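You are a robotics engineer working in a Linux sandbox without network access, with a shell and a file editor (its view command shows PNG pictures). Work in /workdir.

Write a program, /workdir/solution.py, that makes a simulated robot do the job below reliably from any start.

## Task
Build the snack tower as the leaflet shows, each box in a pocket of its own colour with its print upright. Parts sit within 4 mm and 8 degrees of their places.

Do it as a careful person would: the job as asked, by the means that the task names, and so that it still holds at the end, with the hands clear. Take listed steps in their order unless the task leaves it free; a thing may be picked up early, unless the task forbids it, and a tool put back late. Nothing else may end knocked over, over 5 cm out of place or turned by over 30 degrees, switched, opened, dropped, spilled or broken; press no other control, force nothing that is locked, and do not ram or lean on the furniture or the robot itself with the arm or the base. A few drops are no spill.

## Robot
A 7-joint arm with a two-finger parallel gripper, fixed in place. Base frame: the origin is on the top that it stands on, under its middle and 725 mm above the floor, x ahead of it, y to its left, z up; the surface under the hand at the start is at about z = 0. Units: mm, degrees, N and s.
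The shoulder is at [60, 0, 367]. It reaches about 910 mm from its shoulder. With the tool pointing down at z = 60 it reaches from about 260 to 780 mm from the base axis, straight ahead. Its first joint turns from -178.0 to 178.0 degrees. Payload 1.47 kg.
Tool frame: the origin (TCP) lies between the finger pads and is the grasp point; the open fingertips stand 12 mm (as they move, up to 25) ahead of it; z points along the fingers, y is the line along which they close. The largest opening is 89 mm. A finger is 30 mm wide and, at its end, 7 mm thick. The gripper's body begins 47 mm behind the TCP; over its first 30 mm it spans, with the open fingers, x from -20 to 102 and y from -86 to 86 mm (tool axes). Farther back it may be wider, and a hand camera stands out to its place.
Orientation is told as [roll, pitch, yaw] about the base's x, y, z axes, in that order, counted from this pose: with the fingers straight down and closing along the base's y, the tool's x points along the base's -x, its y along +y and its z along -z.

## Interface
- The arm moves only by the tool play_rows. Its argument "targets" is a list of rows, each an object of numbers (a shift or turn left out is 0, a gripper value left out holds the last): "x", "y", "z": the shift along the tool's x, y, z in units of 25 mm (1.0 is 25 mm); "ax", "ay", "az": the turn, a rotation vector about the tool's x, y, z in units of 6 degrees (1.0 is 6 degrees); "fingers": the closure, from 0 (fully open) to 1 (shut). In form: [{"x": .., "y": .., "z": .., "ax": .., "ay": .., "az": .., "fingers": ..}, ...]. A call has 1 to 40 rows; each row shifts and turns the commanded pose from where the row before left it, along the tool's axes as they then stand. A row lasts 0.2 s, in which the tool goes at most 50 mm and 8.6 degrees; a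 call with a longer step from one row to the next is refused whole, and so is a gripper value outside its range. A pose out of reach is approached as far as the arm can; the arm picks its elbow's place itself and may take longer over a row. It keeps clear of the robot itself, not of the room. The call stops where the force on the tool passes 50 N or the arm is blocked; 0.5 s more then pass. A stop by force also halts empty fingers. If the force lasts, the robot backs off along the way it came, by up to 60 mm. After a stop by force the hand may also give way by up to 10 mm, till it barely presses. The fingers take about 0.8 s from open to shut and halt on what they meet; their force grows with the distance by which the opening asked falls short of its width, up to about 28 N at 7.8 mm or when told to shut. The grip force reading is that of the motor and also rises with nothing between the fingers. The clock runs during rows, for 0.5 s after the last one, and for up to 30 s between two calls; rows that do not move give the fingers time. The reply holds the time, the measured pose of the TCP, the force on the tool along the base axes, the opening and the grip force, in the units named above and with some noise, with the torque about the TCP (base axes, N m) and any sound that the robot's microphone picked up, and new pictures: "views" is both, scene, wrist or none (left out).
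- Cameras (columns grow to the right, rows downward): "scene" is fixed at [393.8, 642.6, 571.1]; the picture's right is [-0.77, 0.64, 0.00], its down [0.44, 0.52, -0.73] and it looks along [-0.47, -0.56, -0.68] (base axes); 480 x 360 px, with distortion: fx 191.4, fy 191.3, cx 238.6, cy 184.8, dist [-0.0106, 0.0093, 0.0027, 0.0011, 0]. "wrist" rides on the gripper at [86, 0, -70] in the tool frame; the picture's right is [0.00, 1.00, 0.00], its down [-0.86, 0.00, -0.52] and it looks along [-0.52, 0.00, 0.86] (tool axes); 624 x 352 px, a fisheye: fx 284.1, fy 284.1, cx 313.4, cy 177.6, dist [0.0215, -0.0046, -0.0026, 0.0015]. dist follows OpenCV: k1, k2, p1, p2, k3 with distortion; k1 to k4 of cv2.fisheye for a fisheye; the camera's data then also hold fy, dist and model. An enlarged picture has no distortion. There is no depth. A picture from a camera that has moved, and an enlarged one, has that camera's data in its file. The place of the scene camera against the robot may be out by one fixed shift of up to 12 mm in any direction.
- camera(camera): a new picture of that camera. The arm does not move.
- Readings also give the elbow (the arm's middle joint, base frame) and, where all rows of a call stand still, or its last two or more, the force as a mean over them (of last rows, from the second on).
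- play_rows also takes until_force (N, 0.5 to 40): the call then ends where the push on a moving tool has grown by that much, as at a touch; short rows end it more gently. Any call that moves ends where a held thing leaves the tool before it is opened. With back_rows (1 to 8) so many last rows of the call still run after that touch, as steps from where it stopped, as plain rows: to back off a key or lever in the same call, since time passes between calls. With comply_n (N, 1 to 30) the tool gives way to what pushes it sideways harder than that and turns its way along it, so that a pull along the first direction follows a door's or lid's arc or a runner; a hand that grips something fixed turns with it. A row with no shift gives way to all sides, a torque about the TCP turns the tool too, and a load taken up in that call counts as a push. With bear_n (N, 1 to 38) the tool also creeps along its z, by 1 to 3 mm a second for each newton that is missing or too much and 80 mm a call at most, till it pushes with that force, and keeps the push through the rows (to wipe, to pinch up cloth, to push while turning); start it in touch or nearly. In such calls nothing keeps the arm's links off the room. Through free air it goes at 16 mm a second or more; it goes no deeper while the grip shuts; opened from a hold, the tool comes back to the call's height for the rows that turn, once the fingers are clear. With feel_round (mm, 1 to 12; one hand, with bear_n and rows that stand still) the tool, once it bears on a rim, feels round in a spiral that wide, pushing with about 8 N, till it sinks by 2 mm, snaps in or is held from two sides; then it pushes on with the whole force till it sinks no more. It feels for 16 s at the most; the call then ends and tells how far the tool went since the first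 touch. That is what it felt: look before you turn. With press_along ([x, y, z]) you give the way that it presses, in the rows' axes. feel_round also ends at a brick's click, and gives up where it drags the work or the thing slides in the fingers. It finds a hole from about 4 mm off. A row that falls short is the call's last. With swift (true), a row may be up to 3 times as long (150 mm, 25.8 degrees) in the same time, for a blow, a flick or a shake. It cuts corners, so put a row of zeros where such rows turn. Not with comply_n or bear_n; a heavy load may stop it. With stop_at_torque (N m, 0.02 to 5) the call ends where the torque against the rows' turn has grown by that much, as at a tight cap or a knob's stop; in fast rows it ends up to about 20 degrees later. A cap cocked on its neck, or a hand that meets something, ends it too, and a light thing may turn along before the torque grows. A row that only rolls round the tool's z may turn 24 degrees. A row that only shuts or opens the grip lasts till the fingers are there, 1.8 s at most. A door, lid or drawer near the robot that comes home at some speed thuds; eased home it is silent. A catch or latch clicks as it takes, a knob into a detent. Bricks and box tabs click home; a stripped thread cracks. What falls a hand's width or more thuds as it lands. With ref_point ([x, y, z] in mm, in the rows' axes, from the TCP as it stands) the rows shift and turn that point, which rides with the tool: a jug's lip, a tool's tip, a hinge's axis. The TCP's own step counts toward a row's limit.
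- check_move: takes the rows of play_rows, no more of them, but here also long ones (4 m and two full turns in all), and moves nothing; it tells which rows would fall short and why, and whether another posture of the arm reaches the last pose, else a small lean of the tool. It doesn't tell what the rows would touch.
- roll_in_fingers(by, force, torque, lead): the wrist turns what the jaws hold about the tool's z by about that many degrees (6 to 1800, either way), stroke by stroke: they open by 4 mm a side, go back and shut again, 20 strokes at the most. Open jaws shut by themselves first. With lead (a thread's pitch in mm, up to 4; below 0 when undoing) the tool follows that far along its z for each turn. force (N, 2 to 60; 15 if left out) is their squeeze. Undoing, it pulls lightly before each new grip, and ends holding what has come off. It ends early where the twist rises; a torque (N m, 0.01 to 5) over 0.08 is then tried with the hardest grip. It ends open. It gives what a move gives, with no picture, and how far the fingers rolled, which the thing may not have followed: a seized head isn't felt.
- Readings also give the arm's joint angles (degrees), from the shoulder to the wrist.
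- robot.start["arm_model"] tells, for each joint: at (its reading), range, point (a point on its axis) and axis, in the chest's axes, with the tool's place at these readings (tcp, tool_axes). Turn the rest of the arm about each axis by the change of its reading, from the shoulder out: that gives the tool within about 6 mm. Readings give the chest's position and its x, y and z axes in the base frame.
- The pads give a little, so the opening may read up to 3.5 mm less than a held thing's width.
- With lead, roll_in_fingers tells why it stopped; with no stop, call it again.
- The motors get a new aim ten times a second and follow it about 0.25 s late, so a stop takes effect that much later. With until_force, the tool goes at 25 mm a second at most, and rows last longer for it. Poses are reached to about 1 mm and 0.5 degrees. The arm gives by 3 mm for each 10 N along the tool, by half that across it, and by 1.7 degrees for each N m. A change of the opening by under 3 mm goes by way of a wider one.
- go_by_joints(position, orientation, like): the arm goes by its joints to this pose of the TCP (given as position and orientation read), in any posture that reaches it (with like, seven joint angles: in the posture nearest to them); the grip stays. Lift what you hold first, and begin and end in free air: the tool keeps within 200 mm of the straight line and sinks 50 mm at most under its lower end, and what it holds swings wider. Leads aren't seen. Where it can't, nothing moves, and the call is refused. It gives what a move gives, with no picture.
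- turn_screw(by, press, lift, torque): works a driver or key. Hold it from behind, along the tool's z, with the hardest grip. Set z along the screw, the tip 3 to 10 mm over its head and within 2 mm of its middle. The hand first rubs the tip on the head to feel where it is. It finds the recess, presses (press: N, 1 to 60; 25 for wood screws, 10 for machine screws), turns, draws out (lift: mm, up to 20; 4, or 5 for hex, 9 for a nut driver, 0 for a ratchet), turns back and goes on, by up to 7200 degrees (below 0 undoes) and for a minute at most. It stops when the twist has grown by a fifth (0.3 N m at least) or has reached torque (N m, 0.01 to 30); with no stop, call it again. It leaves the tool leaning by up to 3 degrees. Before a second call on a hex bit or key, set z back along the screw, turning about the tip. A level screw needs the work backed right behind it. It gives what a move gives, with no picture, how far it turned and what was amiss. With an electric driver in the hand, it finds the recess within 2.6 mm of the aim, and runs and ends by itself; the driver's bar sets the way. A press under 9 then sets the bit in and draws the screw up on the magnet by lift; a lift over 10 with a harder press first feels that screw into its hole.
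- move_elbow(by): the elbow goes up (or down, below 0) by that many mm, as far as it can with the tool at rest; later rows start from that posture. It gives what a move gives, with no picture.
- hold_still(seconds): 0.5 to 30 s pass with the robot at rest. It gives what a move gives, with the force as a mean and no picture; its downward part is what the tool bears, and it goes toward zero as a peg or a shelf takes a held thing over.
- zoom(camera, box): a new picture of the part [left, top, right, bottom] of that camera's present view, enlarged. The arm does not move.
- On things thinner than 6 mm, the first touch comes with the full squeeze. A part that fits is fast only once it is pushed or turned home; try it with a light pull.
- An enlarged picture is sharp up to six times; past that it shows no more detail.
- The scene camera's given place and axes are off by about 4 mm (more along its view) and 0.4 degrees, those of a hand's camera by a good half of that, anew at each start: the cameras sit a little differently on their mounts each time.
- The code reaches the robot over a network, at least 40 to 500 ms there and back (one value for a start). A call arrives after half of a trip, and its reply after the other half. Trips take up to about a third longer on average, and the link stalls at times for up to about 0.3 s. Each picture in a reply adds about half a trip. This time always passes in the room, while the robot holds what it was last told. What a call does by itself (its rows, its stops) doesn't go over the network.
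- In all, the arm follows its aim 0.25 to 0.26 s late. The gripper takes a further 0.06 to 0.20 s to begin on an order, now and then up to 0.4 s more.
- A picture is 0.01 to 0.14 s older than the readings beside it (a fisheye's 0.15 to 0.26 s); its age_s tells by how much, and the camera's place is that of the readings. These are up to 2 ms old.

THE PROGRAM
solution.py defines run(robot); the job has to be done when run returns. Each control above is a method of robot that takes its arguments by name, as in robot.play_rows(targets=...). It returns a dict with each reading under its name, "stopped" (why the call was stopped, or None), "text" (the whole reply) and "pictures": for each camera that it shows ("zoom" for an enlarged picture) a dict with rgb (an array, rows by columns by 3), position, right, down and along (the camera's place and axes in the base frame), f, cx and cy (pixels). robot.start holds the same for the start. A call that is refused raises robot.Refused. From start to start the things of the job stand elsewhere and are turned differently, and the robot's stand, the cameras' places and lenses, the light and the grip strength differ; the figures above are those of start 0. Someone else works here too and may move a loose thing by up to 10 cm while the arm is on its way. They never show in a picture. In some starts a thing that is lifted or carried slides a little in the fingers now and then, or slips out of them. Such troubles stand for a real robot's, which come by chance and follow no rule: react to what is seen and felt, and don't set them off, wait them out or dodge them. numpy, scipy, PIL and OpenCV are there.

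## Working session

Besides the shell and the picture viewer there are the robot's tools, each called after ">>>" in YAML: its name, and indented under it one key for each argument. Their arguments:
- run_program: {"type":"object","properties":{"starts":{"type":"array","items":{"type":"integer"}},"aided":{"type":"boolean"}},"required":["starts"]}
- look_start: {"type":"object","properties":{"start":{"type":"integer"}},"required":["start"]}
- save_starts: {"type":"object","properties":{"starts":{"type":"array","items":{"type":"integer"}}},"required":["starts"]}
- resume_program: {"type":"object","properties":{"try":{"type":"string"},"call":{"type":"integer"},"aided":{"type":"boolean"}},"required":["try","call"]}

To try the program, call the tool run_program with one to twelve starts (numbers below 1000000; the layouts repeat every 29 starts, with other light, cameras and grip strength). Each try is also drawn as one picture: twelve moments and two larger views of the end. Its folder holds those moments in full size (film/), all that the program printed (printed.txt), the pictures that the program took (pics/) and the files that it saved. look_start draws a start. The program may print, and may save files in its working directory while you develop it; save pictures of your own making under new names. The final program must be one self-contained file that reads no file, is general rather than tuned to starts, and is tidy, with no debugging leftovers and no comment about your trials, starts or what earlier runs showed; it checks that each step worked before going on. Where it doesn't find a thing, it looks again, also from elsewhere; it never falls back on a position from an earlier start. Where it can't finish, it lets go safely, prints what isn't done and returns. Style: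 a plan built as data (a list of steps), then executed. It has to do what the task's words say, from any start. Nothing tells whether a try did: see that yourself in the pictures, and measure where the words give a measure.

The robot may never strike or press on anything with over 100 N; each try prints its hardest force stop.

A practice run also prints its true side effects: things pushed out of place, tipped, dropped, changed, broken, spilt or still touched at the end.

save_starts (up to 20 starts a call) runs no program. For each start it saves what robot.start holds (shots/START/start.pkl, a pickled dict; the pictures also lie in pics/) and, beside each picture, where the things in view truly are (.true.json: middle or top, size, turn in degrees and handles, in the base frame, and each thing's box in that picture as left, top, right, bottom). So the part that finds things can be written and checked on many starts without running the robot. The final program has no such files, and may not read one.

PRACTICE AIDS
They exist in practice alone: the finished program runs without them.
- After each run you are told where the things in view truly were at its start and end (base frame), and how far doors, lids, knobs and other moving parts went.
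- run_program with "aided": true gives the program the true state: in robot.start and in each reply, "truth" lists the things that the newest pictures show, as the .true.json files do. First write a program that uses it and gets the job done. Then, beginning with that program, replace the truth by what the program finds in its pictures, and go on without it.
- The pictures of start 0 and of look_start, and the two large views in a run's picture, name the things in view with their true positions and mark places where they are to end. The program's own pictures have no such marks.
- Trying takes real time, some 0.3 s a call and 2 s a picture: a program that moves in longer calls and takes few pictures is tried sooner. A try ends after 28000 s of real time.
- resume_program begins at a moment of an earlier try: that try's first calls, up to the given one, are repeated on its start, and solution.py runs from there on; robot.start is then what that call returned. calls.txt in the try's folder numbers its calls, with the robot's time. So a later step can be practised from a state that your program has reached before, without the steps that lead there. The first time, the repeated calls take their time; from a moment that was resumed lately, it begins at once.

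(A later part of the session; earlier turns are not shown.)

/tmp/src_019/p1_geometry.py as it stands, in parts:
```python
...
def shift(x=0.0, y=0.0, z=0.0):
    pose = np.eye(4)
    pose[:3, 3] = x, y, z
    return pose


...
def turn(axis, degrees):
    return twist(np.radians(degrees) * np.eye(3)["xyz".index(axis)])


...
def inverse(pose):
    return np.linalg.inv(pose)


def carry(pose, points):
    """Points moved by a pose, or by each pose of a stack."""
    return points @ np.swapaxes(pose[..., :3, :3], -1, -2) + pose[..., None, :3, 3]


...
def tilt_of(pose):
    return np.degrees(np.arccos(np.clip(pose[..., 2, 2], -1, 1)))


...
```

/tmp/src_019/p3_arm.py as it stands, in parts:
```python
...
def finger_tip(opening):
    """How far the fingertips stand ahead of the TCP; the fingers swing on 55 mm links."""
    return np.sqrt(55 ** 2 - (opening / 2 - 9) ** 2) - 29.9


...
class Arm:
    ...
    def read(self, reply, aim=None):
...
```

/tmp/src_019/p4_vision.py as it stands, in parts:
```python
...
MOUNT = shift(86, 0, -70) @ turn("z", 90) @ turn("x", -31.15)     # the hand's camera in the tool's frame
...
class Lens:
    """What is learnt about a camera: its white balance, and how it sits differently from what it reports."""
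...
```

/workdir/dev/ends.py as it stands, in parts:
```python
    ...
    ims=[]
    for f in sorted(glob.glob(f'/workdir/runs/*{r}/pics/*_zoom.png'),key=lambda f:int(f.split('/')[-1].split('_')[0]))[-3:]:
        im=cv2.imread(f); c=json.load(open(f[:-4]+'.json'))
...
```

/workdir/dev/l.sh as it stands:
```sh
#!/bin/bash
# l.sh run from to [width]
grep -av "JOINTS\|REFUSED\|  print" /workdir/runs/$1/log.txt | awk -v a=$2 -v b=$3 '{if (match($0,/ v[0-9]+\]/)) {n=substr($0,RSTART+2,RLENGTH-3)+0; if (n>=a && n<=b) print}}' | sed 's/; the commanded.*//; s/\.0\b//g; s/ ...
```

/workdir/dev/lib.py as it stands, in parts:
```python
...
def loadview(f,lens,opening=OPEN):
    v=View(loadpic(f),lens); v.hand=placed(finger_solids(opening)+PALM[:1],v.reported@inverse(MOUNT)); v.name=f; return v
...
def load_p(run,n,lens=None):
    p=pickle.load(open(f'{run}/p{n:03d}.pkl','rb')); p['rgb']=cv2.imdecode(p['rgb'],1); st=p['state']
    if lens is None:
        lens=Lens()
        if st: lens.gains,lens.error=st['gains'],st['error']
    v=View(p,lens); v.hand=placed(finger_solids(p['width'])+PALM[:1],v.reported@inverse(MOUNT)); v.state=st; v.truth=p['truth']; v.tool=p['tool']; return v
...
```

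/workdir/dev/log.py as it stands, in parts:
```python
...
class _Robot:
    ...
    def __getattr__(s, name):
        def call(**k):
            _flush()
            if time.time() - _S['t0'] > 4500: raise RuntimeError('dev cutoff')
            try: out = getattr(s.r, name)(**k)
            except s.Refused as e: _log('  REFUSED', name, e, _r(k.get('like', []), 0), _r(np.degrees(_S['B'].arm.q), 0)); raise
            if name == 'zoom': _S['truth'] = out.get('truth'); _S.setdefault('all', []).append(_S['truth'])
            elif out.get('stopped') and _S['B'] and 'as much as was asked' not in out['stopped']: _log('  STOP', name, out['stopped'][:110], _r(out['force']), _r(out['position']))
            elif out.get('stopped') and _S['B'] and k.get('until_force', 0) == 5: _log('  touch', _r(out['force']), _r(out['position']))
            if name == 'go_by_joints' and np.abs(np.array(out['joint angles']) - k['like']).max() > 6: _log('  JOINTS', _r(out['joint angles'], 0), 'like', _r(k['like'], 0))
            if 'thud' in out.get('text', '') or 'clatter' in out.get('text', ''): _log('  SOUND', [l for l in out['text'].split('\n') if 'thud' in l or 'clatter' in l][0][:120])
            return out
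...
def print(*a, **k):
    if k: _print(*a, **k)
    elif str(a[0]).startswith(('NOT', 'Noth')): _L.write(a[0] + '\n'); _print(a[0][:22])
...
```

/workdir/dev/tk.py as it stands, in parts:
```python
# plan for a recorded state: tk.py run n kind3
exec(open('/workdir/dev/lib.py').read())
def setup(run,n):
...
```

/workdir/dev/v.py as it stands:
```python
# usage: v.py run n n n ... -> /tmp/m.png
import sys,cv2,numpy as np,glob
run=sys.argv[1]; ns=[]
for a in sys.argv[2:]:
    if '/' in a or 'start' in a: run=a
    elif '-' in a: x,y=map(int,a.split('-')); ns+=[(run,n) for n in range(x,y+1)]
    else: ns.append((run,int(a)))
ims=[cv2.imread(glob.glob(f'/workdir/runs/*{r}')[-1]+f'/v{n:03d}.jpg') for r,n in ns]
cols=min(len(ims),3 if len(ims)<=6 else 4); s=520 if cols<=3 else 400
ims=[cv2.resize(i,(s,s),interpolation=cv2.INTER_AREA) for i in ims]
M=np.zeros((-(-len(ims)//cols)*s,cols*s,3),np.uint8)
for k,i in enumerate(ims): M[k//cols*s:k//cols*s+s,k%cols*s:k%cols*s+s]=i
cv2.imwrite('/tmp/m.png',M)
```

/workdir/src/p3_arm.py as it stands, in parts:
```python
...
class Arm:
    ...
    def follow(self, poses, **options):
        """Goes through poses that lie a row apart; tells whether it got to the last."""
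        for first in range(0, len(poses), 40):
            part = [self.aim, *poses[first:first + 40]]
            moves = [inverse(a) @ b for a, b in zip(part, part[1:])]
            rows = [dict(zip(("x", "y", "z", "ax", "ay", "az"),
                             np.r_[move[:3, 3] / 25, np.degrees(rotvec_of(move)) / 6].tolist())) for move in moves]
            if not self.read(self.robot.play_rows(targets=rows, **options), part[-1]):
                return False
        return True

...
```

```bash
cd /workdir; cat dev/lib.py; sed -n 1,80p src/p7*; grep -n "MOUNT =" -B1 -A6 src/p4*; bash dev/l.sh 014_start28 108 116 | cut -c1-200 | grep -v discover; bash dev/l.sh 018_start4 19 26 | cut -c1-200 | grep -v "FAIL"
```

```text
import glob,json,os,sys,pickle,time
for _f in sorted(glob.glob('/workdir/src/p*.py')): exec(compile(open(_f).read(),_f,'exec'))
KINDS={k.name:k for k in (RED_BOX,BLUE_BOX,GREEN_BOX,BASE,POST,TIER,FLOWER)}
def loadpic(f):
    f=os.path.splitext(f)[0]; j=json.load(open(f+'.json')); j['rgb']=cv2.imread(f+'.png')[...,::-1].copy(); return j
def loadview(f,lens,opening=OPEN):
    v=View(loadpic(f),lens); v.hand=placed(finger_solids(opening)+PALM[:1],v.reported@inverse(MOUNT)); v.name=f; return v
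def truth(s):
    T={}
    for c in ('scene','wrist'):
        for t in json.load(open(f'/workdir/shots/{s%29}/pics/000_{c}.true.json'))['things']: T[(t['name'],tuple(t['centre']))]=t
    return list(T.values())
def true_thing(t):
    k=KINDS[t['name']]; c=t['centre']
    return Thing(k,shift(c[0],c[1],c[2]-k.half[2])@turn('z',t['yaw']))
def draw(v,things,others=(),scale=1,gain=1.3,im=None,all_edges=False):
    if im is None: im=cv2.resize(np.clip(v.raw[...,::-1]*gain,0,255).astype(np.uint8),None,fx=scale,fy=scale,interpolation=cv2.INTER_CUBIC)
    for th in things:
        oth=[s for o in things if o is not th for s in o.solids]+list(others)
        pitch=float(max(1,4*norm(th.middle-v.eye)/v.f/scale))
        P=np.vstack([edges_of(s,v.eye,pitch)[0] for s in th.solids]) if all_edges else carry(th.pose,contour_of(th,v,oth,pitch).points)
        uv,d=v.project(P)
        for u in ((uv[(d>5)&v.shows(uv,0)]+.5)*scale-.5): cv2.circle(im,(int(round(u[0])),int(round(u[1]))),1 if all_edges else 0,(255,0,255) if all_edges else (0,255,255),-1)
    return im
def sheet(ims,cols,path='/tmp/m.png',size=None):
    if size: ims=[cv2.resize(i,(size,int(size*i.shape[0]/i.shape[1])),interpolation=cv2.INTER_AREA) for i in ims]
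    h=max(i.shape[0] for i in ims); w=max(i.shape[1] for i in ims); M=np.zeros((-(-len(ims)//cols)*h,cols*w,3),np.uint8)
    for k,i in enumerate(ims): M[k//cols*h:k//cols*h+i.shape[0],k%cols*w:k%cols*w+i.shape[1]]=i
    cv2.imwrite(path,M)
np.set_printoptions(precision=2,suppress=True,linewidth=170)
def load_data(path):
    D=pickle.load(open(path,'rb')); lens=Lens(); out={'table':D['table'],'lens':lens}
    for k in D:
        if not isinstance(D[k],list): continue
        out[k]=[]
        for p in D[k]:
            p=dict(p); p['rgb']=cv2.imdecode(p['rgb'],1); v=View(p,lens)
            v.hand=placed(finger_solids(p.get('width',OPEN))+PALM[:1],v.reported@inverse(MOUNT)); v.truth=p.get('truth'); v.tool=p.get('tool'); out[k].append(v)
    return out
def show(v,gain=1.3,scale=1): return draw(v,[],gain=gain,scale=scale)
def compare(things,T,verbose=False):
    """errors of found things against truth list"""
    out=[]
    for t in T:
        if t['name'] not in KINDS: continue
        c=np.array(t['centre']); same=[th for th in things if th.kind.name==t['name']]
        if not same: out.append(f"MISSING {t['name']} {c}"); continue
        th=min(same,key=lambda th:norm(th.middle-c)); d=norm(th.middle-c); tl=float(tilt_of(th.pose)); tl=min(tl,180-tl) if th.kind in BOXES else tl
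        per=360/th.kind.fold; dy=(yaw_of(th.pose)-t['yaw']+per/2)%per-per/2 if t['tilt']<10 else 0
        if verbose or d>4 or abs(tl-t['tilt'])>4 or abs(dy)>6: out.append(f"{t['name']} {c} d={th.middle-c} tilt {tl:.0f}/{t['tilt']} dyaw {dy:.1f}")
    return out
KINDS.update({k.name:k for k in FIXTURES}); ALLKINDS=dict(KINDS)
for k in FIXTURES: del KINDS[k.name]
def world_from(st):
    W=World(st['table']); W.things=[Thing(ALLKINDS[n],p) for n,p,*_ in st['things']]
    for th,(n,p,l,c) in zip(W.things,st['things']): th.leans=l; th.carrier=None if c is None else W.things[c]
    return W
def load_p(run,n,lens=None):
    p=pickle.load(open(f'{run}/p{n:03d}.pkl','rb')); p['rgb']=cv2.imdecode(p['rgb'],1); st=p['state']
    if lens is None:
        lens=Lens()
        if st: lens.gains,lens.error=st['gains'],st['error']
    v=View(p,lens); v.hand=placed(finger_solids(p['width'])+PALM[:1],v.reported@inverse(MOUNT)); v.state=st; v.truth=p['truth']; v.tool=p['tool']; return v
class FakeRobot:
    def __init__(s,n): s.start=pickle.load(open(f'/workdir/shots/{n%29}/start.pkl','rb'))

_bs=World.best_sighting
def _bs2(s,*a): s.last=_bs(s,*a); return s.last
World.best_sighting=_bs2
# ---------------------------------------------------------------- looking

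PICTURE_LAG = 0.5      # pictures are older than the readings, so the arm rests this long (s) before each


def facing(eye, target, roll):
    """A camera's pose at the eye, looking at the target and rolled about that line."""
    along = unit(target - eye)
    right = unit(np.cross(along, (1.0, 0.01, 0.02)))
    pose = shift(*eye)
    pose[:3, :3] = np.c_[right, np.cross(along, right), along]
    return pose @ turn("z", roll)


def way_up(bearing, slant):
    """The direction that leans from straight up by the slant, toward the bearing."""
    return (turn("z", bearing) @ turn("y", slant))[:3, 2]


class Eyes:
    """Takes pictures with the hand's camera, and brings it to where it sees well."""

    def __init__(self, arm):
        self.arm, self.lens = arm, Lens()
        self.fisheye = arm.robot.start["pictures"]["wrist"]

    def shoot(self, target=None, span=None):
        """An enlarged picture that reaches a span (mm) round the target; without one, a wide picture."""
        height, width = self.fisheye["rgb"].shape[:2]
        middle, half = np.array([self.fisheye["cx"], self.fisheye["cy"]]), 0.7 * self.fisheye["f"]
        if target is not None:
            local = carry(inverse(self.arm.pose @ MOUNT), target[None])[0]
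            middle = middle + self.fisheye["f"] * np.arctan2(norm(local[:2]), local[2]) * unit(local[:2])
            half = min(half, max(24, self.fisheye["f"] * np.arctan(span / norm(local))))
        middle = np.clip(middle, 24, (width - 24, height - 24))
        box = np.r_[np.maximum(middle - half, 0), np.minimum(middle + half, (width, height))]
        time.sleep(PICTURE_LAG)
        view = View(self.arm.robot.zoom(camera="wrist", box=box.tolist())["pictures"]["zoom"], self.lens)
        view.hand = placed(finger_solids(self.arm.width) + PALM[:1], view.reported @ inverse(MOUNT))
        return view

    def go_to_see(self, target, zones, distance, cost_of, screens=()):
        """Aims the camera at the target from the cheapest direction; cost_of prices the camera's z and x axes."""
        ways = [UP] + [way_up(bearing, slant) for slant in (18, 36, 54) for bearing in range(slant, slant + 360, 40)]
        ways = np.array(ways)[cast(screens, target, np.array(ways))[0] > distance]
        cameras = np.array([facing(target + way * distance * far, target, roll)
                            for way in ways for far in (1, 1.35) for roll in range(0, 360, 45)]).reshape(-1, 4, 4)
        cost = cost_of(cameras[:, :3, 2], cameras[:, :3, 0]) + norm(cameras[:, :3, 3] - target) / distance
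        tools, solids = cameras @ inverse(MOUNT), sum(zones, [])
        roomy = np.flatnonzero(hand_gaps(solids, tools, self.arm.opening) > 25)
        order = roomy[np.argsort(cost[roomy])]
        for batch in np.array_split(order, len(order) // 60 + 1):
            q, which = self.arm.chain.postures(tools[batch])
            total = cost[batch][which] + 0.4 * self.arm.chain.strain(q) + 0.15 * np.abs(q - self.arm.q).max(1, initial=0)
            clear = np.flatnonzero(self.arm.gaps(solids, q, self.arm.opening) > 25) if len(q) else []
            for k in sorted(clear, key=total.__getitem__)[:4]:
                try:
                    self.arm.travel(zones, q[k])
                    return True
                except Trouble:
                    continue
        return False


def looking(way, right=None):
    """A price for camera poses by how far their direction, and perhaps their roll, is from the one wanted."""
    def cost_of(ways, rights):
        cost = 4 * np.arccos((ways @ way).clip(-1, 1))
        return cost if right is None else cost + 1 - rights @ right
    return cost_of


FROM_ABOVE = looking(-UP)


2-
3:MOUNT = shift(86, 0, -70) @ turn("z", 90) @ turn("x", -31.15)     # the hand's camera in the tool's frame
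4-
5-# colour: its hue, how far a hue may differ, and its least saturation
6-HUES = {TAN: (38, 22, 0.25), RED: (1, 14, 0.38), BLUE: (221, 19, 0.33), GREEN: (150, 34, 0.28),
7-        PINK: (333, 21, 0.22), PURPLE: (266, 22, 0.25)}
8-PALE = (WHITE, PAPER)
9-GRAZING = 0.33      # a box's face that is seen more slantwise than this cosine may be lost in glare
[v108]   track tower [311, 96, 19]t0 True [0.63, 361] moved [0.2, 0.1]  ERR[-0.7, 1, 0.3] tilt0.4/0 yaw0.3
[v108]   carrier [0.68, 90] d [1.6, 0.1]  ERR[-0.9, 0.4, 0.2] tilt0.5/0 yaw0.3
[v108]   track green [310, 147, 131]t0 True [0.99, 52] moved [1.2, 0.6]  ERR[-0.9, 0.2, -1] tilt0.1/0 yaw-0.2
[v109]   track flower[277, -114, 43]t0 True [0.92, 145] moved [0.1, 0]  ERR[-0.8, 0, -0.1] tilt0/0 yaw0.2
[v109] PLAN flower[277, -114, 43]t0 cost 0.4 w52 lean 15/15 to [311, 97, 132] t0 0.3s
[v110]   track flower[278, -114, 43]t0 True [0.93, 143] moved [0.7, 0.3]  ERR[-0.1, 0.2, -0.1] tilt0/0 yaw-0.2
[v110]   SOUND heard: thud, thud
[v110] forget flower[278, -114, 43]t0
[v110] TROUBLE the flower topper wasn't gripped well
[v113]   track tower [312, 95, 19]t0 True [0.8, 1170] moved [0.8, 0.6]  ERR[-0.5, 0.2, 0.3] tilt0.4/0 yaw-0.4
[v114]   track flower[202, -56, 15]t70 True [0.81, 161] moved [0, 0]  ERR[-2, 0.4, 0.7] tilt70/70 yaw29.6
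[v115]   track flower[203, -56, 15]t70 True [0.76, 133] moved [0.3, 0.2]  ERR[-1.4, 0.4, 0.7] tilt70/70 yaw29.3
[v115] PLAN flower[203, -56, 15]t70 cost 17.3 w58 lean 35/35 to [-25, 471, 3] t70 0.5s
[v116]   track flower[205, -57, 15]t70 True [0.89, 143] moved [3.1, 0.3]  ERR[1.3, -0.9, 0.7] tilt70/70 yaw29.6
[v19]   hold [0.11, 112] d [2.5, -0.1, -6] [0, 2.2, -0] w 42.2  ERR[0.3, -1.6, 5.7] tilt92.4/91 yaw0
[v19]   lower short 7 off [-0.3, -0.4] F [-0.2, 0, -0.5]
[v20]   track flower[452, -502, 35]t0 True [0.9, 145] moved [0.3, 0]  ERR[0, -0.5, -0] tilt0/0 yaw0.3
[v20] PLAN flower[452, -502, 35]t0 cost 17.3 w58 lean 30/40 to [-39, -611, 3] t70 1.7s
[v21]   track flower[452, -501, 35]t0 True [0.85, 166] moved [0.6, 0.1]  ERR[-0.5, -0.1, -0] tilt0/0 yaw0.4
[v21]   SOUND heard: thud
[v21]   SOUND heard: thud
[v21] forget flower[452, -501, 35]t0
[v21] TROUBLE the flower topper wasn't gripped well
[v24]   track tower [335, -323, 19]t0 True [0.79, 1084] moved [0.4, 0]  ERR[-1.2, -0.4, 0] tilt0.1/0 yaw0.4
[v24] discover flower topper flower[481, -417, 16]t68L [0.69, 3121.16, 0.76] 2.7s
[v25]   track centre[-37, -404, 21]t90 True [0.92, 115] moved [0, 0]  ERR[-0.6, -1.2, 0] tilt90/90 yaw-0.6
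[v26]   track centre[-37, -404, 21]t90 True [0.83, 178] moved [0.1, 0]  ERR[-0.9, -1.1, -0] tilt90/90 yaw-0.4
[v26] PLAN centre[-37, -404, 21]t90 cost 7.8 w18 lean 30/60 to [335, -323, 12] t0 0.3s
```

```bash
cd /workdir; cat > dev/seq.py <<'EOF'
# usage: seq.py run -> compact call sequence; seq.py run k k k -> montage of the k-th zooms
import sys,glob,cv2,numpy as np
d=glob.glob(f'/workdir/runs/*{sys.argv[1]}')[-1]
F=sorted(glob.glob(d+'/pics/*_zoom.png'),key=lambda f:int(f.split('/')[-1].split('_')[0]))
if len(sys.argv)==2:
    s='';k=0
    for l in open(d+'/calls.txt'):
        n=l.split()[-1]
        if n=='zoom': s+=f'{k} '; k+=1
        else: s+={'play_rows':'.','go_by_joints':'J'}.get(n,'?')
    print(s)
else:
    ks=[]
    for a in sys.argv[2:]:
        x=list(map(int,a.split('-'))); ks+=range(x[0],x[-1]+1)
    cols=3 if len(ks)<=6 else 4; s=480 if cols==3 else 380
    M=np.zeros((-(-len(ks)//cols)*s,cols*s,3),np.uint8)
    for j,k in enumerate(ks):
        im=cv2.resize(cv2.imread(F[k]),(s,s),interpolation=cv2.INTER_AREA); cv2.putText(im,str(k),(4,20),0,.7,(0,255,255),2)
        M[j//cols*s:j//cols*s+s,j%cols*s:j%cols*s+s]=im
    cv2.imwrite('/tmp/m.png',M)
EOF
for s in 79 80 84 87 89 90; do echo "== $s"; python3 dev/seq.py 020_start$s; done
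```

```text
== 79
..J0 JJ1 JJ2 J3 J4 J5 J6 J7 J8 J9 J10 J11 J12 J13 J14 J15 J16 .JJ17 ........JJ18 J19 J20 J21 J22 .JJ23 .......JJJJ24 ..25 .......J26 J27 .JJ28 .........JJJJJ29 ..30 .......31 J32 .J33 .........JJJ34 ..35 .......36 JJ37 .J38 .........J..J39 J40 J41 J42 J43 .J44 ........JJJJ45 ..46 ............47 J48 .J49 .........JJ50 ..51 .......52 J53 J54 .JJ55 .......J.....J56 J57 J58 J59 J60 .J61 .........JJJJJJ62 ..63 .......64 JJJJ65 .J66 .........JJ67 ..68 ...........69 JJ70 .J71 ....JJJ72 ..73 ....74 J75 .J76 .........JJJ77 ..78 ...........79 J80 J81 .JJ82 .........JJJ83 ..84 .....JJ85 .J86 .........JJJJ87 ..88 .....89 JJ90 .J91 ......JJJ92 ..93 ......94 JJ95 .J96 .......JJJJ97 ..98 ....99 J100 .J101 .........JJ102 ..103 .......104 J105 .J106 .......JJJ107 ..108 .......109 JJ110 .J111 .......JJJJ112 ..113 .......114 J115 .J116 .........JJ117 ..118 .......119 .J120 JJ121 J122 
== 80
..JJJ0 JJ1 JJ2 J3 J4 J5 J6 J7 J8 J9 J10 J11 J12 J13 J14 J15 .J16 .......JJJJ17 ..18 .......19 J20 .J21 ......JJJJ22 ..23 .......24 J25 .J26 ......JJJ27 ..28 .......29 J30 .J31 .........JJJ32 ..33 .......34 JJ35 J36 .J37 .......JJ38 ..39 .......J40 .JJ41 ......JJJ42 ..43 .......44 J45 .J46 .......JJJ47 ..48 .......49 JJ50 .J51 .......JJ52 ..53 .......54 J55 .J56 .......J57 ..58 .......59 J60 J61 .JJ62 ........J63 J64 J65 J66 J67 .J68 ......JJJJ69 ..70 ....JJJJ71 .J72 ....JJJ73 ..74 .......75 J76 .J77 ......JJJJ78 ..79 ....80 JJ81 .J82 .........JJJ83 ..84 .....85 J86 .J87 ......JJJJ88 ..89 .......90 J91 .J92 ........JJJ93 ..94 ....95 JJJ96 .JJ97 ........JJJ98 ..99 .......100 J101 .J102 ......JJ103 ..104 .......105 .J106 J107 J108 
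== 84
..JJ0 JJ1 JJ2 J3 J4 J5 J6 J7 J8 J9 J10 J11 J12 J13 J14 J15 .J16 ......JJ17 .......18 J19 .J20 ......JJJ21 ..22 .......23 J24 .J25 ........JJ26 ..27 .......28 JJ29 .J30 ......JJJJ31 ..32 .............33 J34 .J35 .........JJJ36 ..37 .......38 J39 .J40 ......JJ41 ..42 .......43 JJ44 .J45 .........JJJ46 ..47 .......48 J49 .J50 .......JJJ51 ..52 .................53 JJ54 J55 .J56 ......JJ57 J58 J59 J60 J61 .J62 ....JJ63 ..64 .......J65 .JJ66 .........JJJ67 ..68 .....69 J70 J71 .JJ72 .........JJJJ73 ..74 .......75 JJ76 .J77 ...JJJ78 ..79 .......80 J81 .J82 .........JJ83 ..84 ....85 J86 .J87 .......JJJJ88 ..89 .......90 J91 J92 .J93 .......JJJ94 ..95 .......J96 J97 .J98 .........JJJJ99 ..100 ......101 JJJ102 .J103 .........JJJ104 ..105 .......106 .J107 JJ108 J109 
== 87
..JJJ0 JJ1 JJ2 J3 J4 J5 J6 J7 J8 J9 J10 J11 J12 J13 J14 JJ15 .JJ16 .......JJJ17 ..18 .......19 J20 .J21 .........JJ22 ..23 ......24 JJ25 .J26 .......J27 ..28 .......29 J30 .J31 .........J32 ..33 .....34 J35 J36 .J37 .........JJJJ38 ..39 .40 ................................41 ..........................................................42 .43 ..........................................................................................................................JJ44 ..45 ........JJ46 J47 J48 J49 .JJ50 .........JJJ51 ..52 .......53 JJ54 .JJ55 .........JJJJ56 ..57 ....58 JJ59 .J60 ......JJ61 ..62 .......63 JJ64 .J65 .....JJJ66 ..67 .......68 JJ69 .J70 .........JJ71 ..72 .......73 J74 .J75 ......JJJ76 ..77 .......78 J79 .J80 .........JJJJ81 ..82 .......83 J84 .JJ85 .........JJJ86 ..87 ....88 J89 .J90 .........JJJ91 ..92 ....93 J94 J95 .J96 ........JJJJJ97 ..98 ..............99 JJJ100 .J101 .........JJJ102 ..103 .....104 .J105 JJ106 J107 
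== 89
..JJ0 JJ1 JJ2 J3 J4 J5 J6 J7 J8 J9 J10 J11 J12 J13 J14 J15 .J16 .........JJJ17 ..18 ...............................19 J20 .J21 .........JJJ22 ..23 ......24 JJ25 .J26 .........JJJ27 ..28 ....29 J30 .J31 .........JJJ32 ..33 ....34 JJ35 .J36 .........JJJJ37 ..38 .......39 J40 .J41 ......JJJ42 ..43 .......44 JJ45 .J46 .........JJ47 ..48 .......49 J50 .J51 .....JJJ52 ..53 ...................54 JJ55 .J56 .......JJJ57 ..58 ....................................59 .......60 JJ61 .J62 .........JJJ63 ..64 .......65 J66 .J67 .........JJ68 ..69 .......70 J71 .JJ72 .........JJJ73 ..74 .......75 JJ76 .J77 .........JJJ78 ..79 .......80 J81 J82 .J83 .........J84 JJ85 J86 J87 J88 .J89 .........JJ90 ..91 .......92 JJ93 .J94 ......JJ95 ..96 .......97 .J98 JJ99 J100 
== 90
..J0 J1 JJ2 JJJ3 JJJ4 J5 J6 J7 J8 J9 J10 J11 J12 J13 J14 J15 .J16 .......JJJJ17 ..18 ....19 JJ20 .J21 ......JJ22 ..23 .......24 JJ25 .J26 .........JJ27 ..28 .......29 JJJ30 .J31 ......JJJ..JJ32 J33 J34 J35 J36 .JJ37 .......JJ..J38 J39 J40 .J41 J42 J43 J44 J45 .JJ46 .........JJJJ47 ..48 .......49 J50 J51 .JJ52 ........JJJ53 ..54 .......J55 .JJ56 .......JJJ57 ..58 .....59 J60 .J61 .........JJJ62 ..63 .....64 JJ65 .J66 .........JJ67 ..68 ....69 JJ70 J71 .J72 ........JJJ73 ..74 ....JJJJ75 .J76 .........JJ77 ..78 ..........79 J80 J81 .JJ82 .........JJJ83 ..84 .......J85 .JJ86 ........JJJ87 ..88 .....89 JJ90 .J91 .......JJJJ92 ..93 ......94 JJ95 .J96 .......JJJJ97 ..98 .......99 JJ100 .J101 .......JJJ102 ..103 ....104 J105 .J106 .......JJJ107 ..108 ....109 J110 .J111 .........JJJ112 ..113 .......114 J115 .J116 .........JJ117 ..118 .......119 .J120 J121 J122 
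```

```bash
cd /workdir; python3 dev/seq.py 020_start79 53-61 37-39; cp /tmp/m.png /tmp/m1.png; python3 dev/seq.py 020_start87 35-46; cp /tmp/m.png /tmp/m2.png
```

```text
(no output)
```

View /tmp/m1.png

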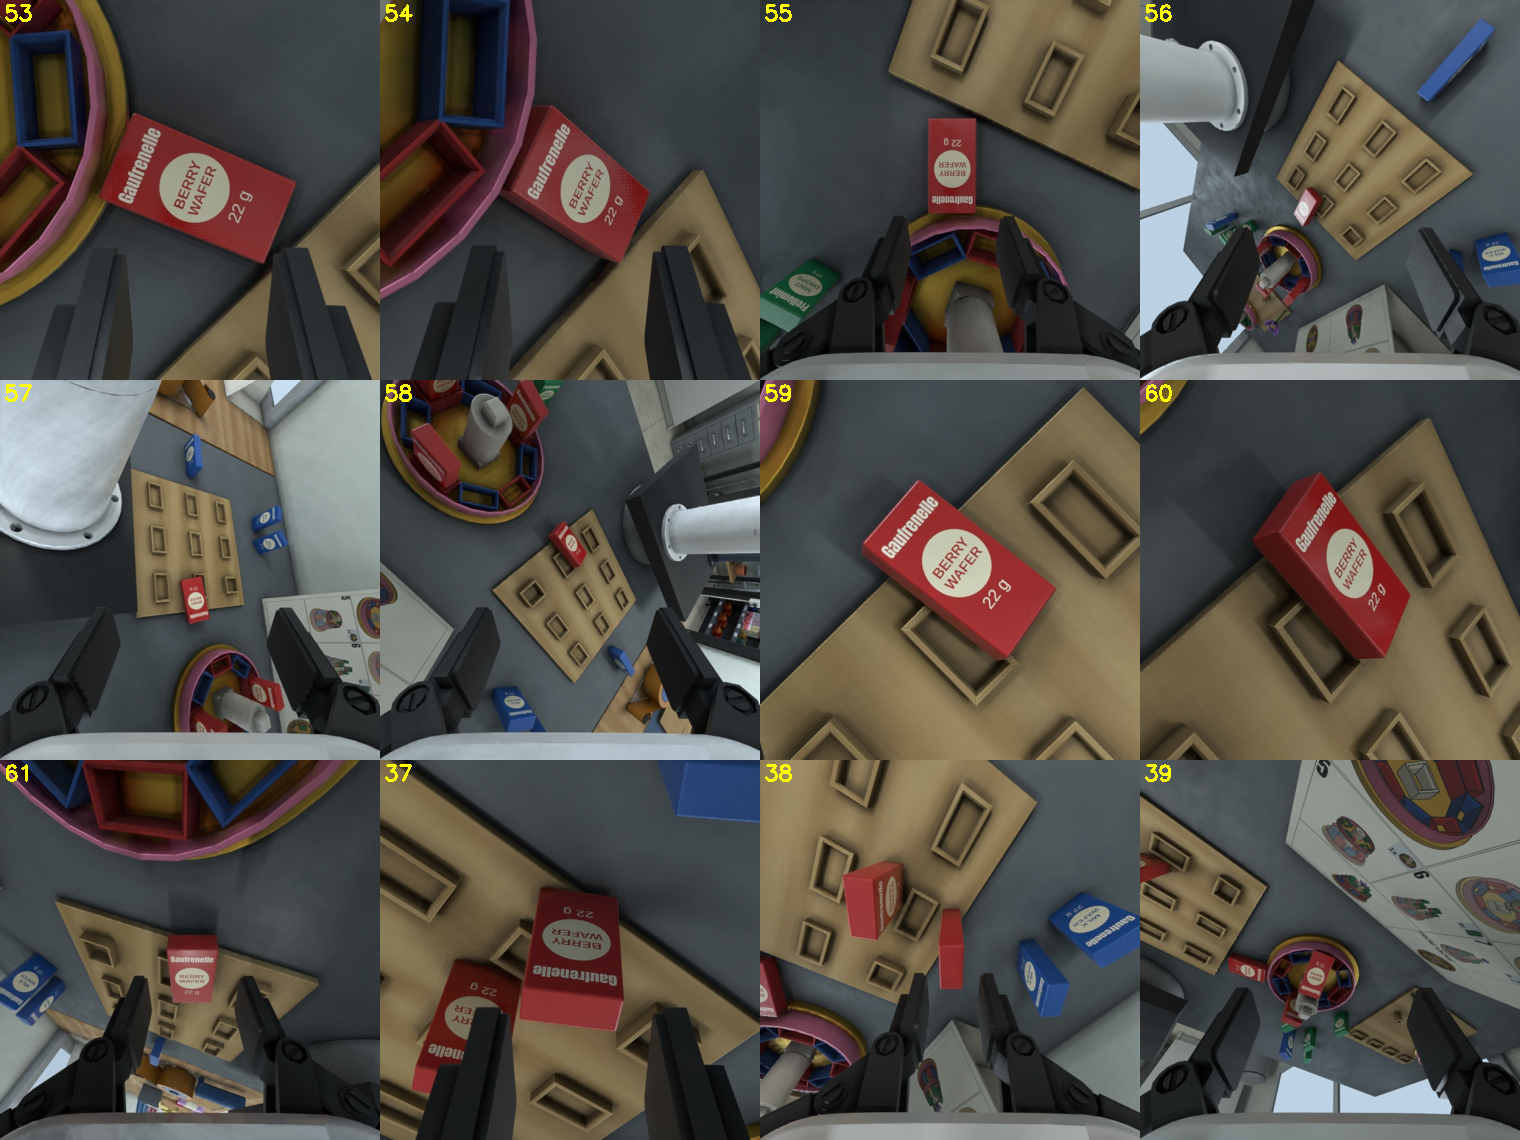

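View /tmp/m2.png

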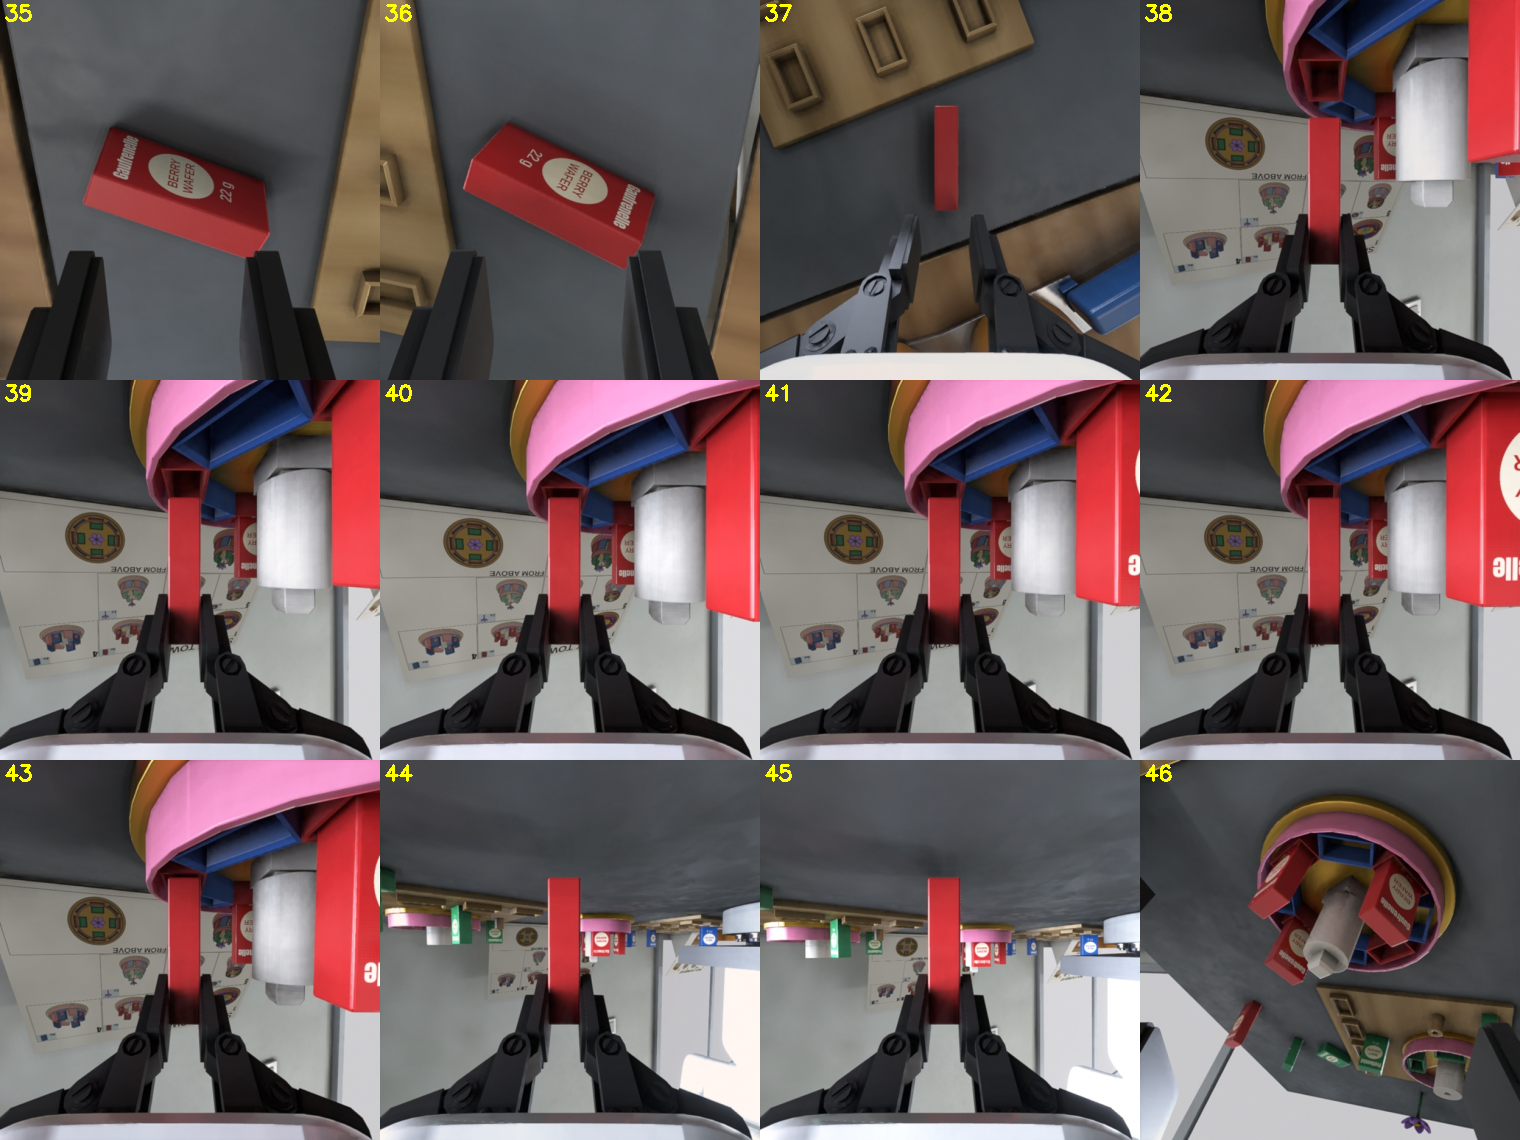

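```bash
cd /workdir; python3 dev/seq.py 020_start80 60 61 62 66; cp /tmp/m.png /tmp/a.png; python3 dev/seq.py 020_start84 54 55 56 60; cp /tmp/m.png /tmp/b.png; python3 dev/seq.py 020_start89 81 82 83 87; python3 -c "
import cv2,numpy as np
R=[]
for f in 'abm':
    m=cv2.imread(f'/tmp/{f}.png'); R.append(cv2.resize(np.hstack([m[:480],m[480:,:480]]),None,fx=.8,fy=.8,interpolation=cv2.INTER_AREA))
cv2.imwrite('/tmp/m1.png',np.vstack(R))"
```

```text
(no output)
```

View /tmp/m1.png

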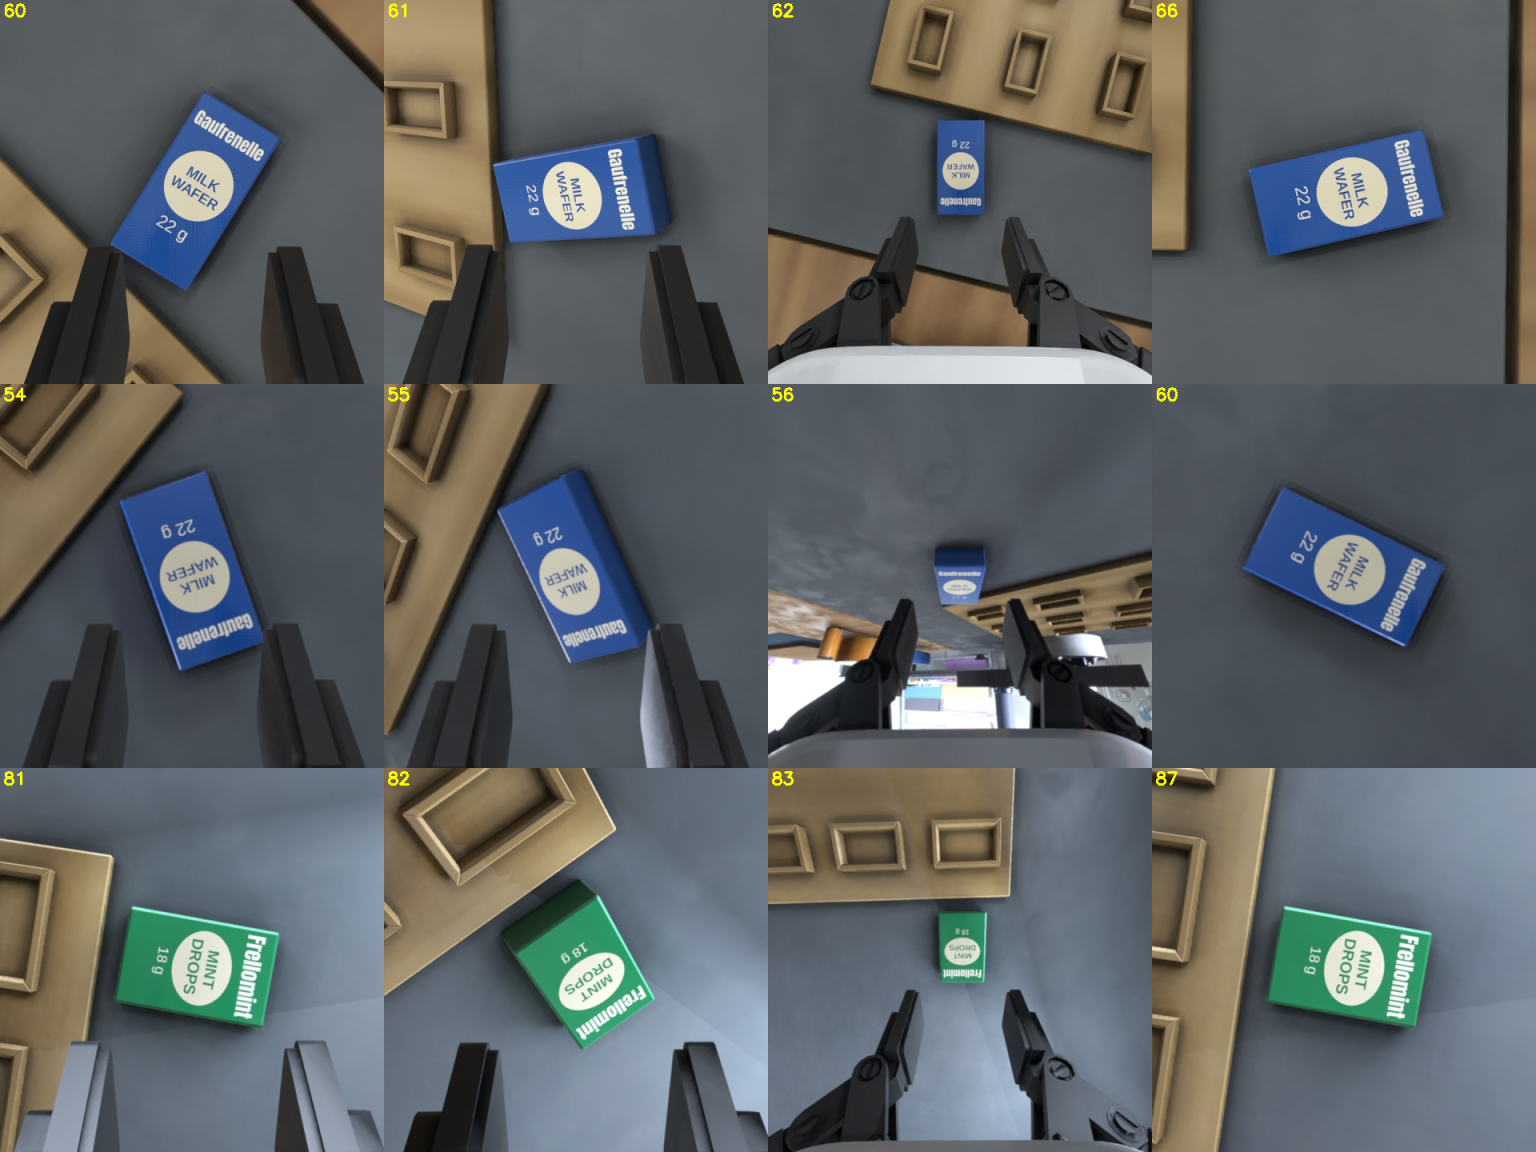

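```bash
cd /workdir; for f in runs/01[4-9]*/log.txt; do grep -n "wasn't gripped well\|touched too early" $f | grep -v flower | while IFS=: read n rest; do echo "== $f"; sed -n "$((n-6)),$((n+14))p" $f | grep -v "discover.*FAIL\|track tower\|print\|forget" | head -8 | cut -c1-170; done; done | head -120
```

```text
== runs/014_start11/log.txt
[681s v77]   track red wa[186.0, 244.0, 9.0]t90 True [1.0, 76.0] moved [0.4, 0.1]  ERR[1.6, -0.2, -0.0] tilt90.0/90 yaw-0.3
[681s v77] PLAN red wa[186.0, 244.0, 9.0]t90 cost 10.6 w40 lean 45/45 to [270.0, 366.0, 12.0] t0 2.6s
[698s v78]   track red wa[185.0, 243.0, 9.0]t90 True [1.0, 42.0] moved [0.9, 0.1]  ERR[0.9, -0.5, -0.0] tilt90.0/90 yaw-0.2
[710s v78] TROUBLE the red wafer box wasn't gripped well
[728s v81] discover red wafer box red wa[178.0, 248.0, 9.0]t90 [0.86, 4487.57, 0.93] 0.9s
[728s v81]   JOINTS [76.0, 3.0, 10.0, 149.0, -30.0, 54.0, 154.0] like [86.0, 3.0, 0.0, 149.0, -29.0, 53.0, 154.0]
[735s v82]   track red wa[178.0, 247.0, 9.0]t90 True [1.0, 84.0] moved [0.1, 0.0]  ERR[0.9, -0.7, -0.0] tilt90.0/90 yaw0.4
[738s v83]   track red wa[178.0, 248.0, 9.0]t90 True [1.0, 76.0] moved [0.4, 0.0]  ERR[1.4, -0.2, -0.0] tilt90.0/90 yaw0.3
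== runs/015_start29/log.txt
[324s v43]   track red wa[360.0, 187.0, 24.0]t90L True [1.0, 87.0] moved [0.1, 0.4]  ERR[0.6, 0.6, -1.0] tilt90.2/90 yaw0.1
[324s v43] PLAN red wa[360.0, 187.0, 24.0]t90L cost 5.7 w40 lean 30/60 to [351.0, -257.0, 12.0] t0 0.8s
[330s v44]   track red wa[359.0, 186.0, 25.0]t91L True [0.97, 96.0] moved [1.7, 1.3]  ERR[-0.1, 0.4, -0.1] tilt91.1/90 yaw0.4
[333s v44]   touch [0.5, -0.5, 1.1] [394.5, 180.5, 53.9]
[339s v44] TROUBLE the red wafer box was touched too early
[350s v47] discover red wafer box red wa[360.0, 186.0, 24.0]t90L [0.88, 4649.65, 0.81] 1.1s
[356s v48]   track red wa[360.0, 186.0, 24.0]t90L True [1.0, 84.0] moved [0.1, 0.2]  ERR[0.5, 0.2, -0.9] tilt90.1/90 yaw-0.0
[359s v49]   track red wa[359.0, 186.0, 25.0]t90L True [1.0, 72.0] moved [0.2, 0.5]  ERR[0.5, 0.1, -0.3] tilt89.7/90 yaw-0.0
== runs/017_start57/log.txt
[392s v47]   track red wa[194.0, 174.0, 15.0]t89L True [1.0, 110.0] moved [0.4, 0.7]  ERR[1.2, 0.3, 0.1] tilt89.4/90 yaw-0.2
[392s v47] PLAN red wa[194.0, 174.0, 15.0]t89L cost 16.7 w40 lean 45/47 to [-34.0, 446.0, 0.0] t0 11.1s
[418s v48]   track red wa[193.0, 174.0, 15.0]t89L True [1.0, 76.0] moved [1.2, 0.6]  ERR[-0.1, -0.3, 0.2] tilt89.4/90 yaw0.2
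[433s v48] TROUBLE the red wafer box wasn't gripped well
[444s v51] discover red wafer box red wa[195.0, 170.0, 9.0]t90 [0.94, 7651.08, 0.94] 2.2s
[454s v52]   track red wa[195.0, 170.0, 9.0]t90 True [1.0, 118.0] moved [0.1, 0.0]  ERR[-0.3, -0.3, 0.0] tilt90.0/90 yaw-0.3
[458s v53]   track red wa[195.0, 170.0, 9.0]t90 True [1.0, 96.0] moved [0.2, 0.1]  ERR[-0.1, -0.5, 0.0] tilt90.0/90 yaw-0.2
[458s v53] PLAN red wa[195.0, 170.0, 9.0]t90 cost 16.0 w40 lean 30/60 to [-34.0, 446.0, 0.0] t0 12.1s
== runs/017_start57/log.txt
[458s v53]   track red wa[195.0, 170.0, 9.0]t90 True [1.0, 96.0] moved [0.2, 0.1]  ERR[-0.1, -0.5, 0.0] tilt90.0/90 yaw-0.2
[458s v53] PLAN red wa[195.0, 170.0, 9.0]t90 cost 16.0 w40 lean 30/60 to [-34.0, 446.0, 0.0] t0 12.1s
[477s v54]   track red wa[195.0, 171.0, 9.0]t90 True [0.95, 103.0] moved [1.7, 0.4]  ERR[0.2, 1.4, 0.0] tilt90.0/90 yaw-0.6
[491s v54] TROUBLE the red wafer box wasn't gripped well
[498s v56]   JOINTS [-46.0, 1.0, -11.0, 153.0, 27.0, 90.0, -166.0] like [-56.0, 2.0, -0.0, 153.0, 27.0, 89.0, -166.0]
[502s v57] discover red wafer box red wa[189.0, 167.0, 9.0]t90 [0.91, 7869.62, 0.92] 2.2s
[502s v57]   JOINTS [-0.0, -1.0, 33.0, 154.0, 20.0, 57.0, -164.0] like [32.0, -1.0, -0.0, 154.0, 19.0, 56.0, -163.0]
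[513s v58]   track red wa[189.0, 166.0, 9.0]t90 True [1.0, 118.0] moved [0.1, 0.0]  ERR[0.0, 0.3, 0.0] tilt90.0/90 yaw0.4
== runs/017_start65/log.txt
[777s v87]   track green [679.0, -14.0, 9.0]t90 True [0.99, 149.0] moved [0.3, 0.2]  ERR[-0.0, 1.1, -0.0] tilt90.0/90 yaw-0.3
[777s v87] PLAN green [679.0, -14.0, 9.0]t90 cost 16.5 w36 lean 27/63 to [439.0, -13.0, 104.0] t0 11.1s
[800s v88]   track green [680.0, -14.0, 9.0]t90 True [1.0, 103.0] moved [0.9, 0.2]  ERR[0.8, 0.7, 0.0] tilt90.0/90 yaw-0.5
[816s v88] TROUBLE the green mint box wasn't gripped well
[819s v89]   JOINTS [6.0, -0.0, -8.0, 133.0, -17.0, 37.0, 153.0] like [-1.0, -0.0, -0.0, 133.0, -17.0, 37.0, 153.0]
[827s v91] discover green mint box green [691.0, -14.0, 9.0]t90 [0.9, 4450.15, 0.92] 1.9s
[838s v92]   track green [690.0, -14.0, 9.0]t90 True [0.99, 131.0] moved [0.1, 0.0]  ERR[0.1, 0.4, 0.0] tilt90.0/90 yaw0.3
[842s v93]   track green [690.0, -14.0, 9.0]t90 True [1.0, 122.0] moved [0.2, 0.0]  ERR[-0.0, 0.1, -0.0] tilt90.0/90 yaw0.4
```

```bash
cd /workdir; python3 dev/v.py 014_start28 109 110 111 018_start4 20 21 22; OMP_NUM_THREADS=1 python3 - <<'EOF'
exec(open('/workdir/dev/lib.py').read())
def report(name,tool,fl):
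    g=inverse(fl)@tool
    tips=carry(inverse(g),np.array([(turn('z',60*k)@shift(27.6,0,67.4))[:3,3] for k in range(6)]))
    aim=carry(inverse(g),np.array([[0,0,66.]]))[0]
    print(name,'lean',180-tilt_of(tool),'aim in tool',aim,'z-depth candidates',[(d,round((aim[2]-(finger_tip(52)-d))%10,1)) for d in (16,12,8)]); print((tips-(0,0,aim[2])).T)
for run,n in (('runs/014_start28',110),('runs/018_start4',21)):
    v=load_p(run,n); fl=[p for nm,p,*_ in v.state['things'] if nm.startswith('flower')][0]
    report(run,v.tool,fl)
v=loadview('runs/020_start81/pics/582_zoom.png',Lens())
report('81',v.reported@inverse(MOUNT),shift(227,-749,8)@turn('z',-113))
EOF
```

```text
runs/014_start28 lean 15.200321190546816 aim in tool [ 0.26  0.55 64.01] z-depth candidates [(16, np.float64(7.6)), (12, np.float64(3.6)), (8, np.float64(9.6))]
[[ 13.18 -13.45 -26.74 -13.4   13.23  26.52]
 [-23.36 -23.34   0.57  24.46  24.45   0.54]
 [ -5.01   2.23   5.89   2.3   -4.94  -8.59]]
runs/018_start4 lean 30.200599749177883 aim in tool [ 0.04  0.64 63.39] z-depth candidates [(16, np.float64(7.0)), (12, np.float64(3.0)), (8, np.float64(9.0))]
[[ -0.5   20.08  19.92  -0.83 -21.4  -21.24]
 [ 28.25  14.33 -13.27 -26.95 -13.03  14.57]
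 [ -1.21 -13.23 -13.23  -1.21  10.81  10.81]]
81 lean 30.08123794756844 aim in tool [-0.39 -0.37 64.63] z-depth candidates [(16, np.float64(8.2)), (12, np.float64(4.2)), (8, np.float64(0.2))]
[[-24.97 -12.92  10.97  22.79  10.74 -13.14]
 [ -0.28  23.58  23.49  -0.46 -24.32 -24.23]
 [ 12.62   5.74  -8.09 -15.05  -8.17   5.67]]
```

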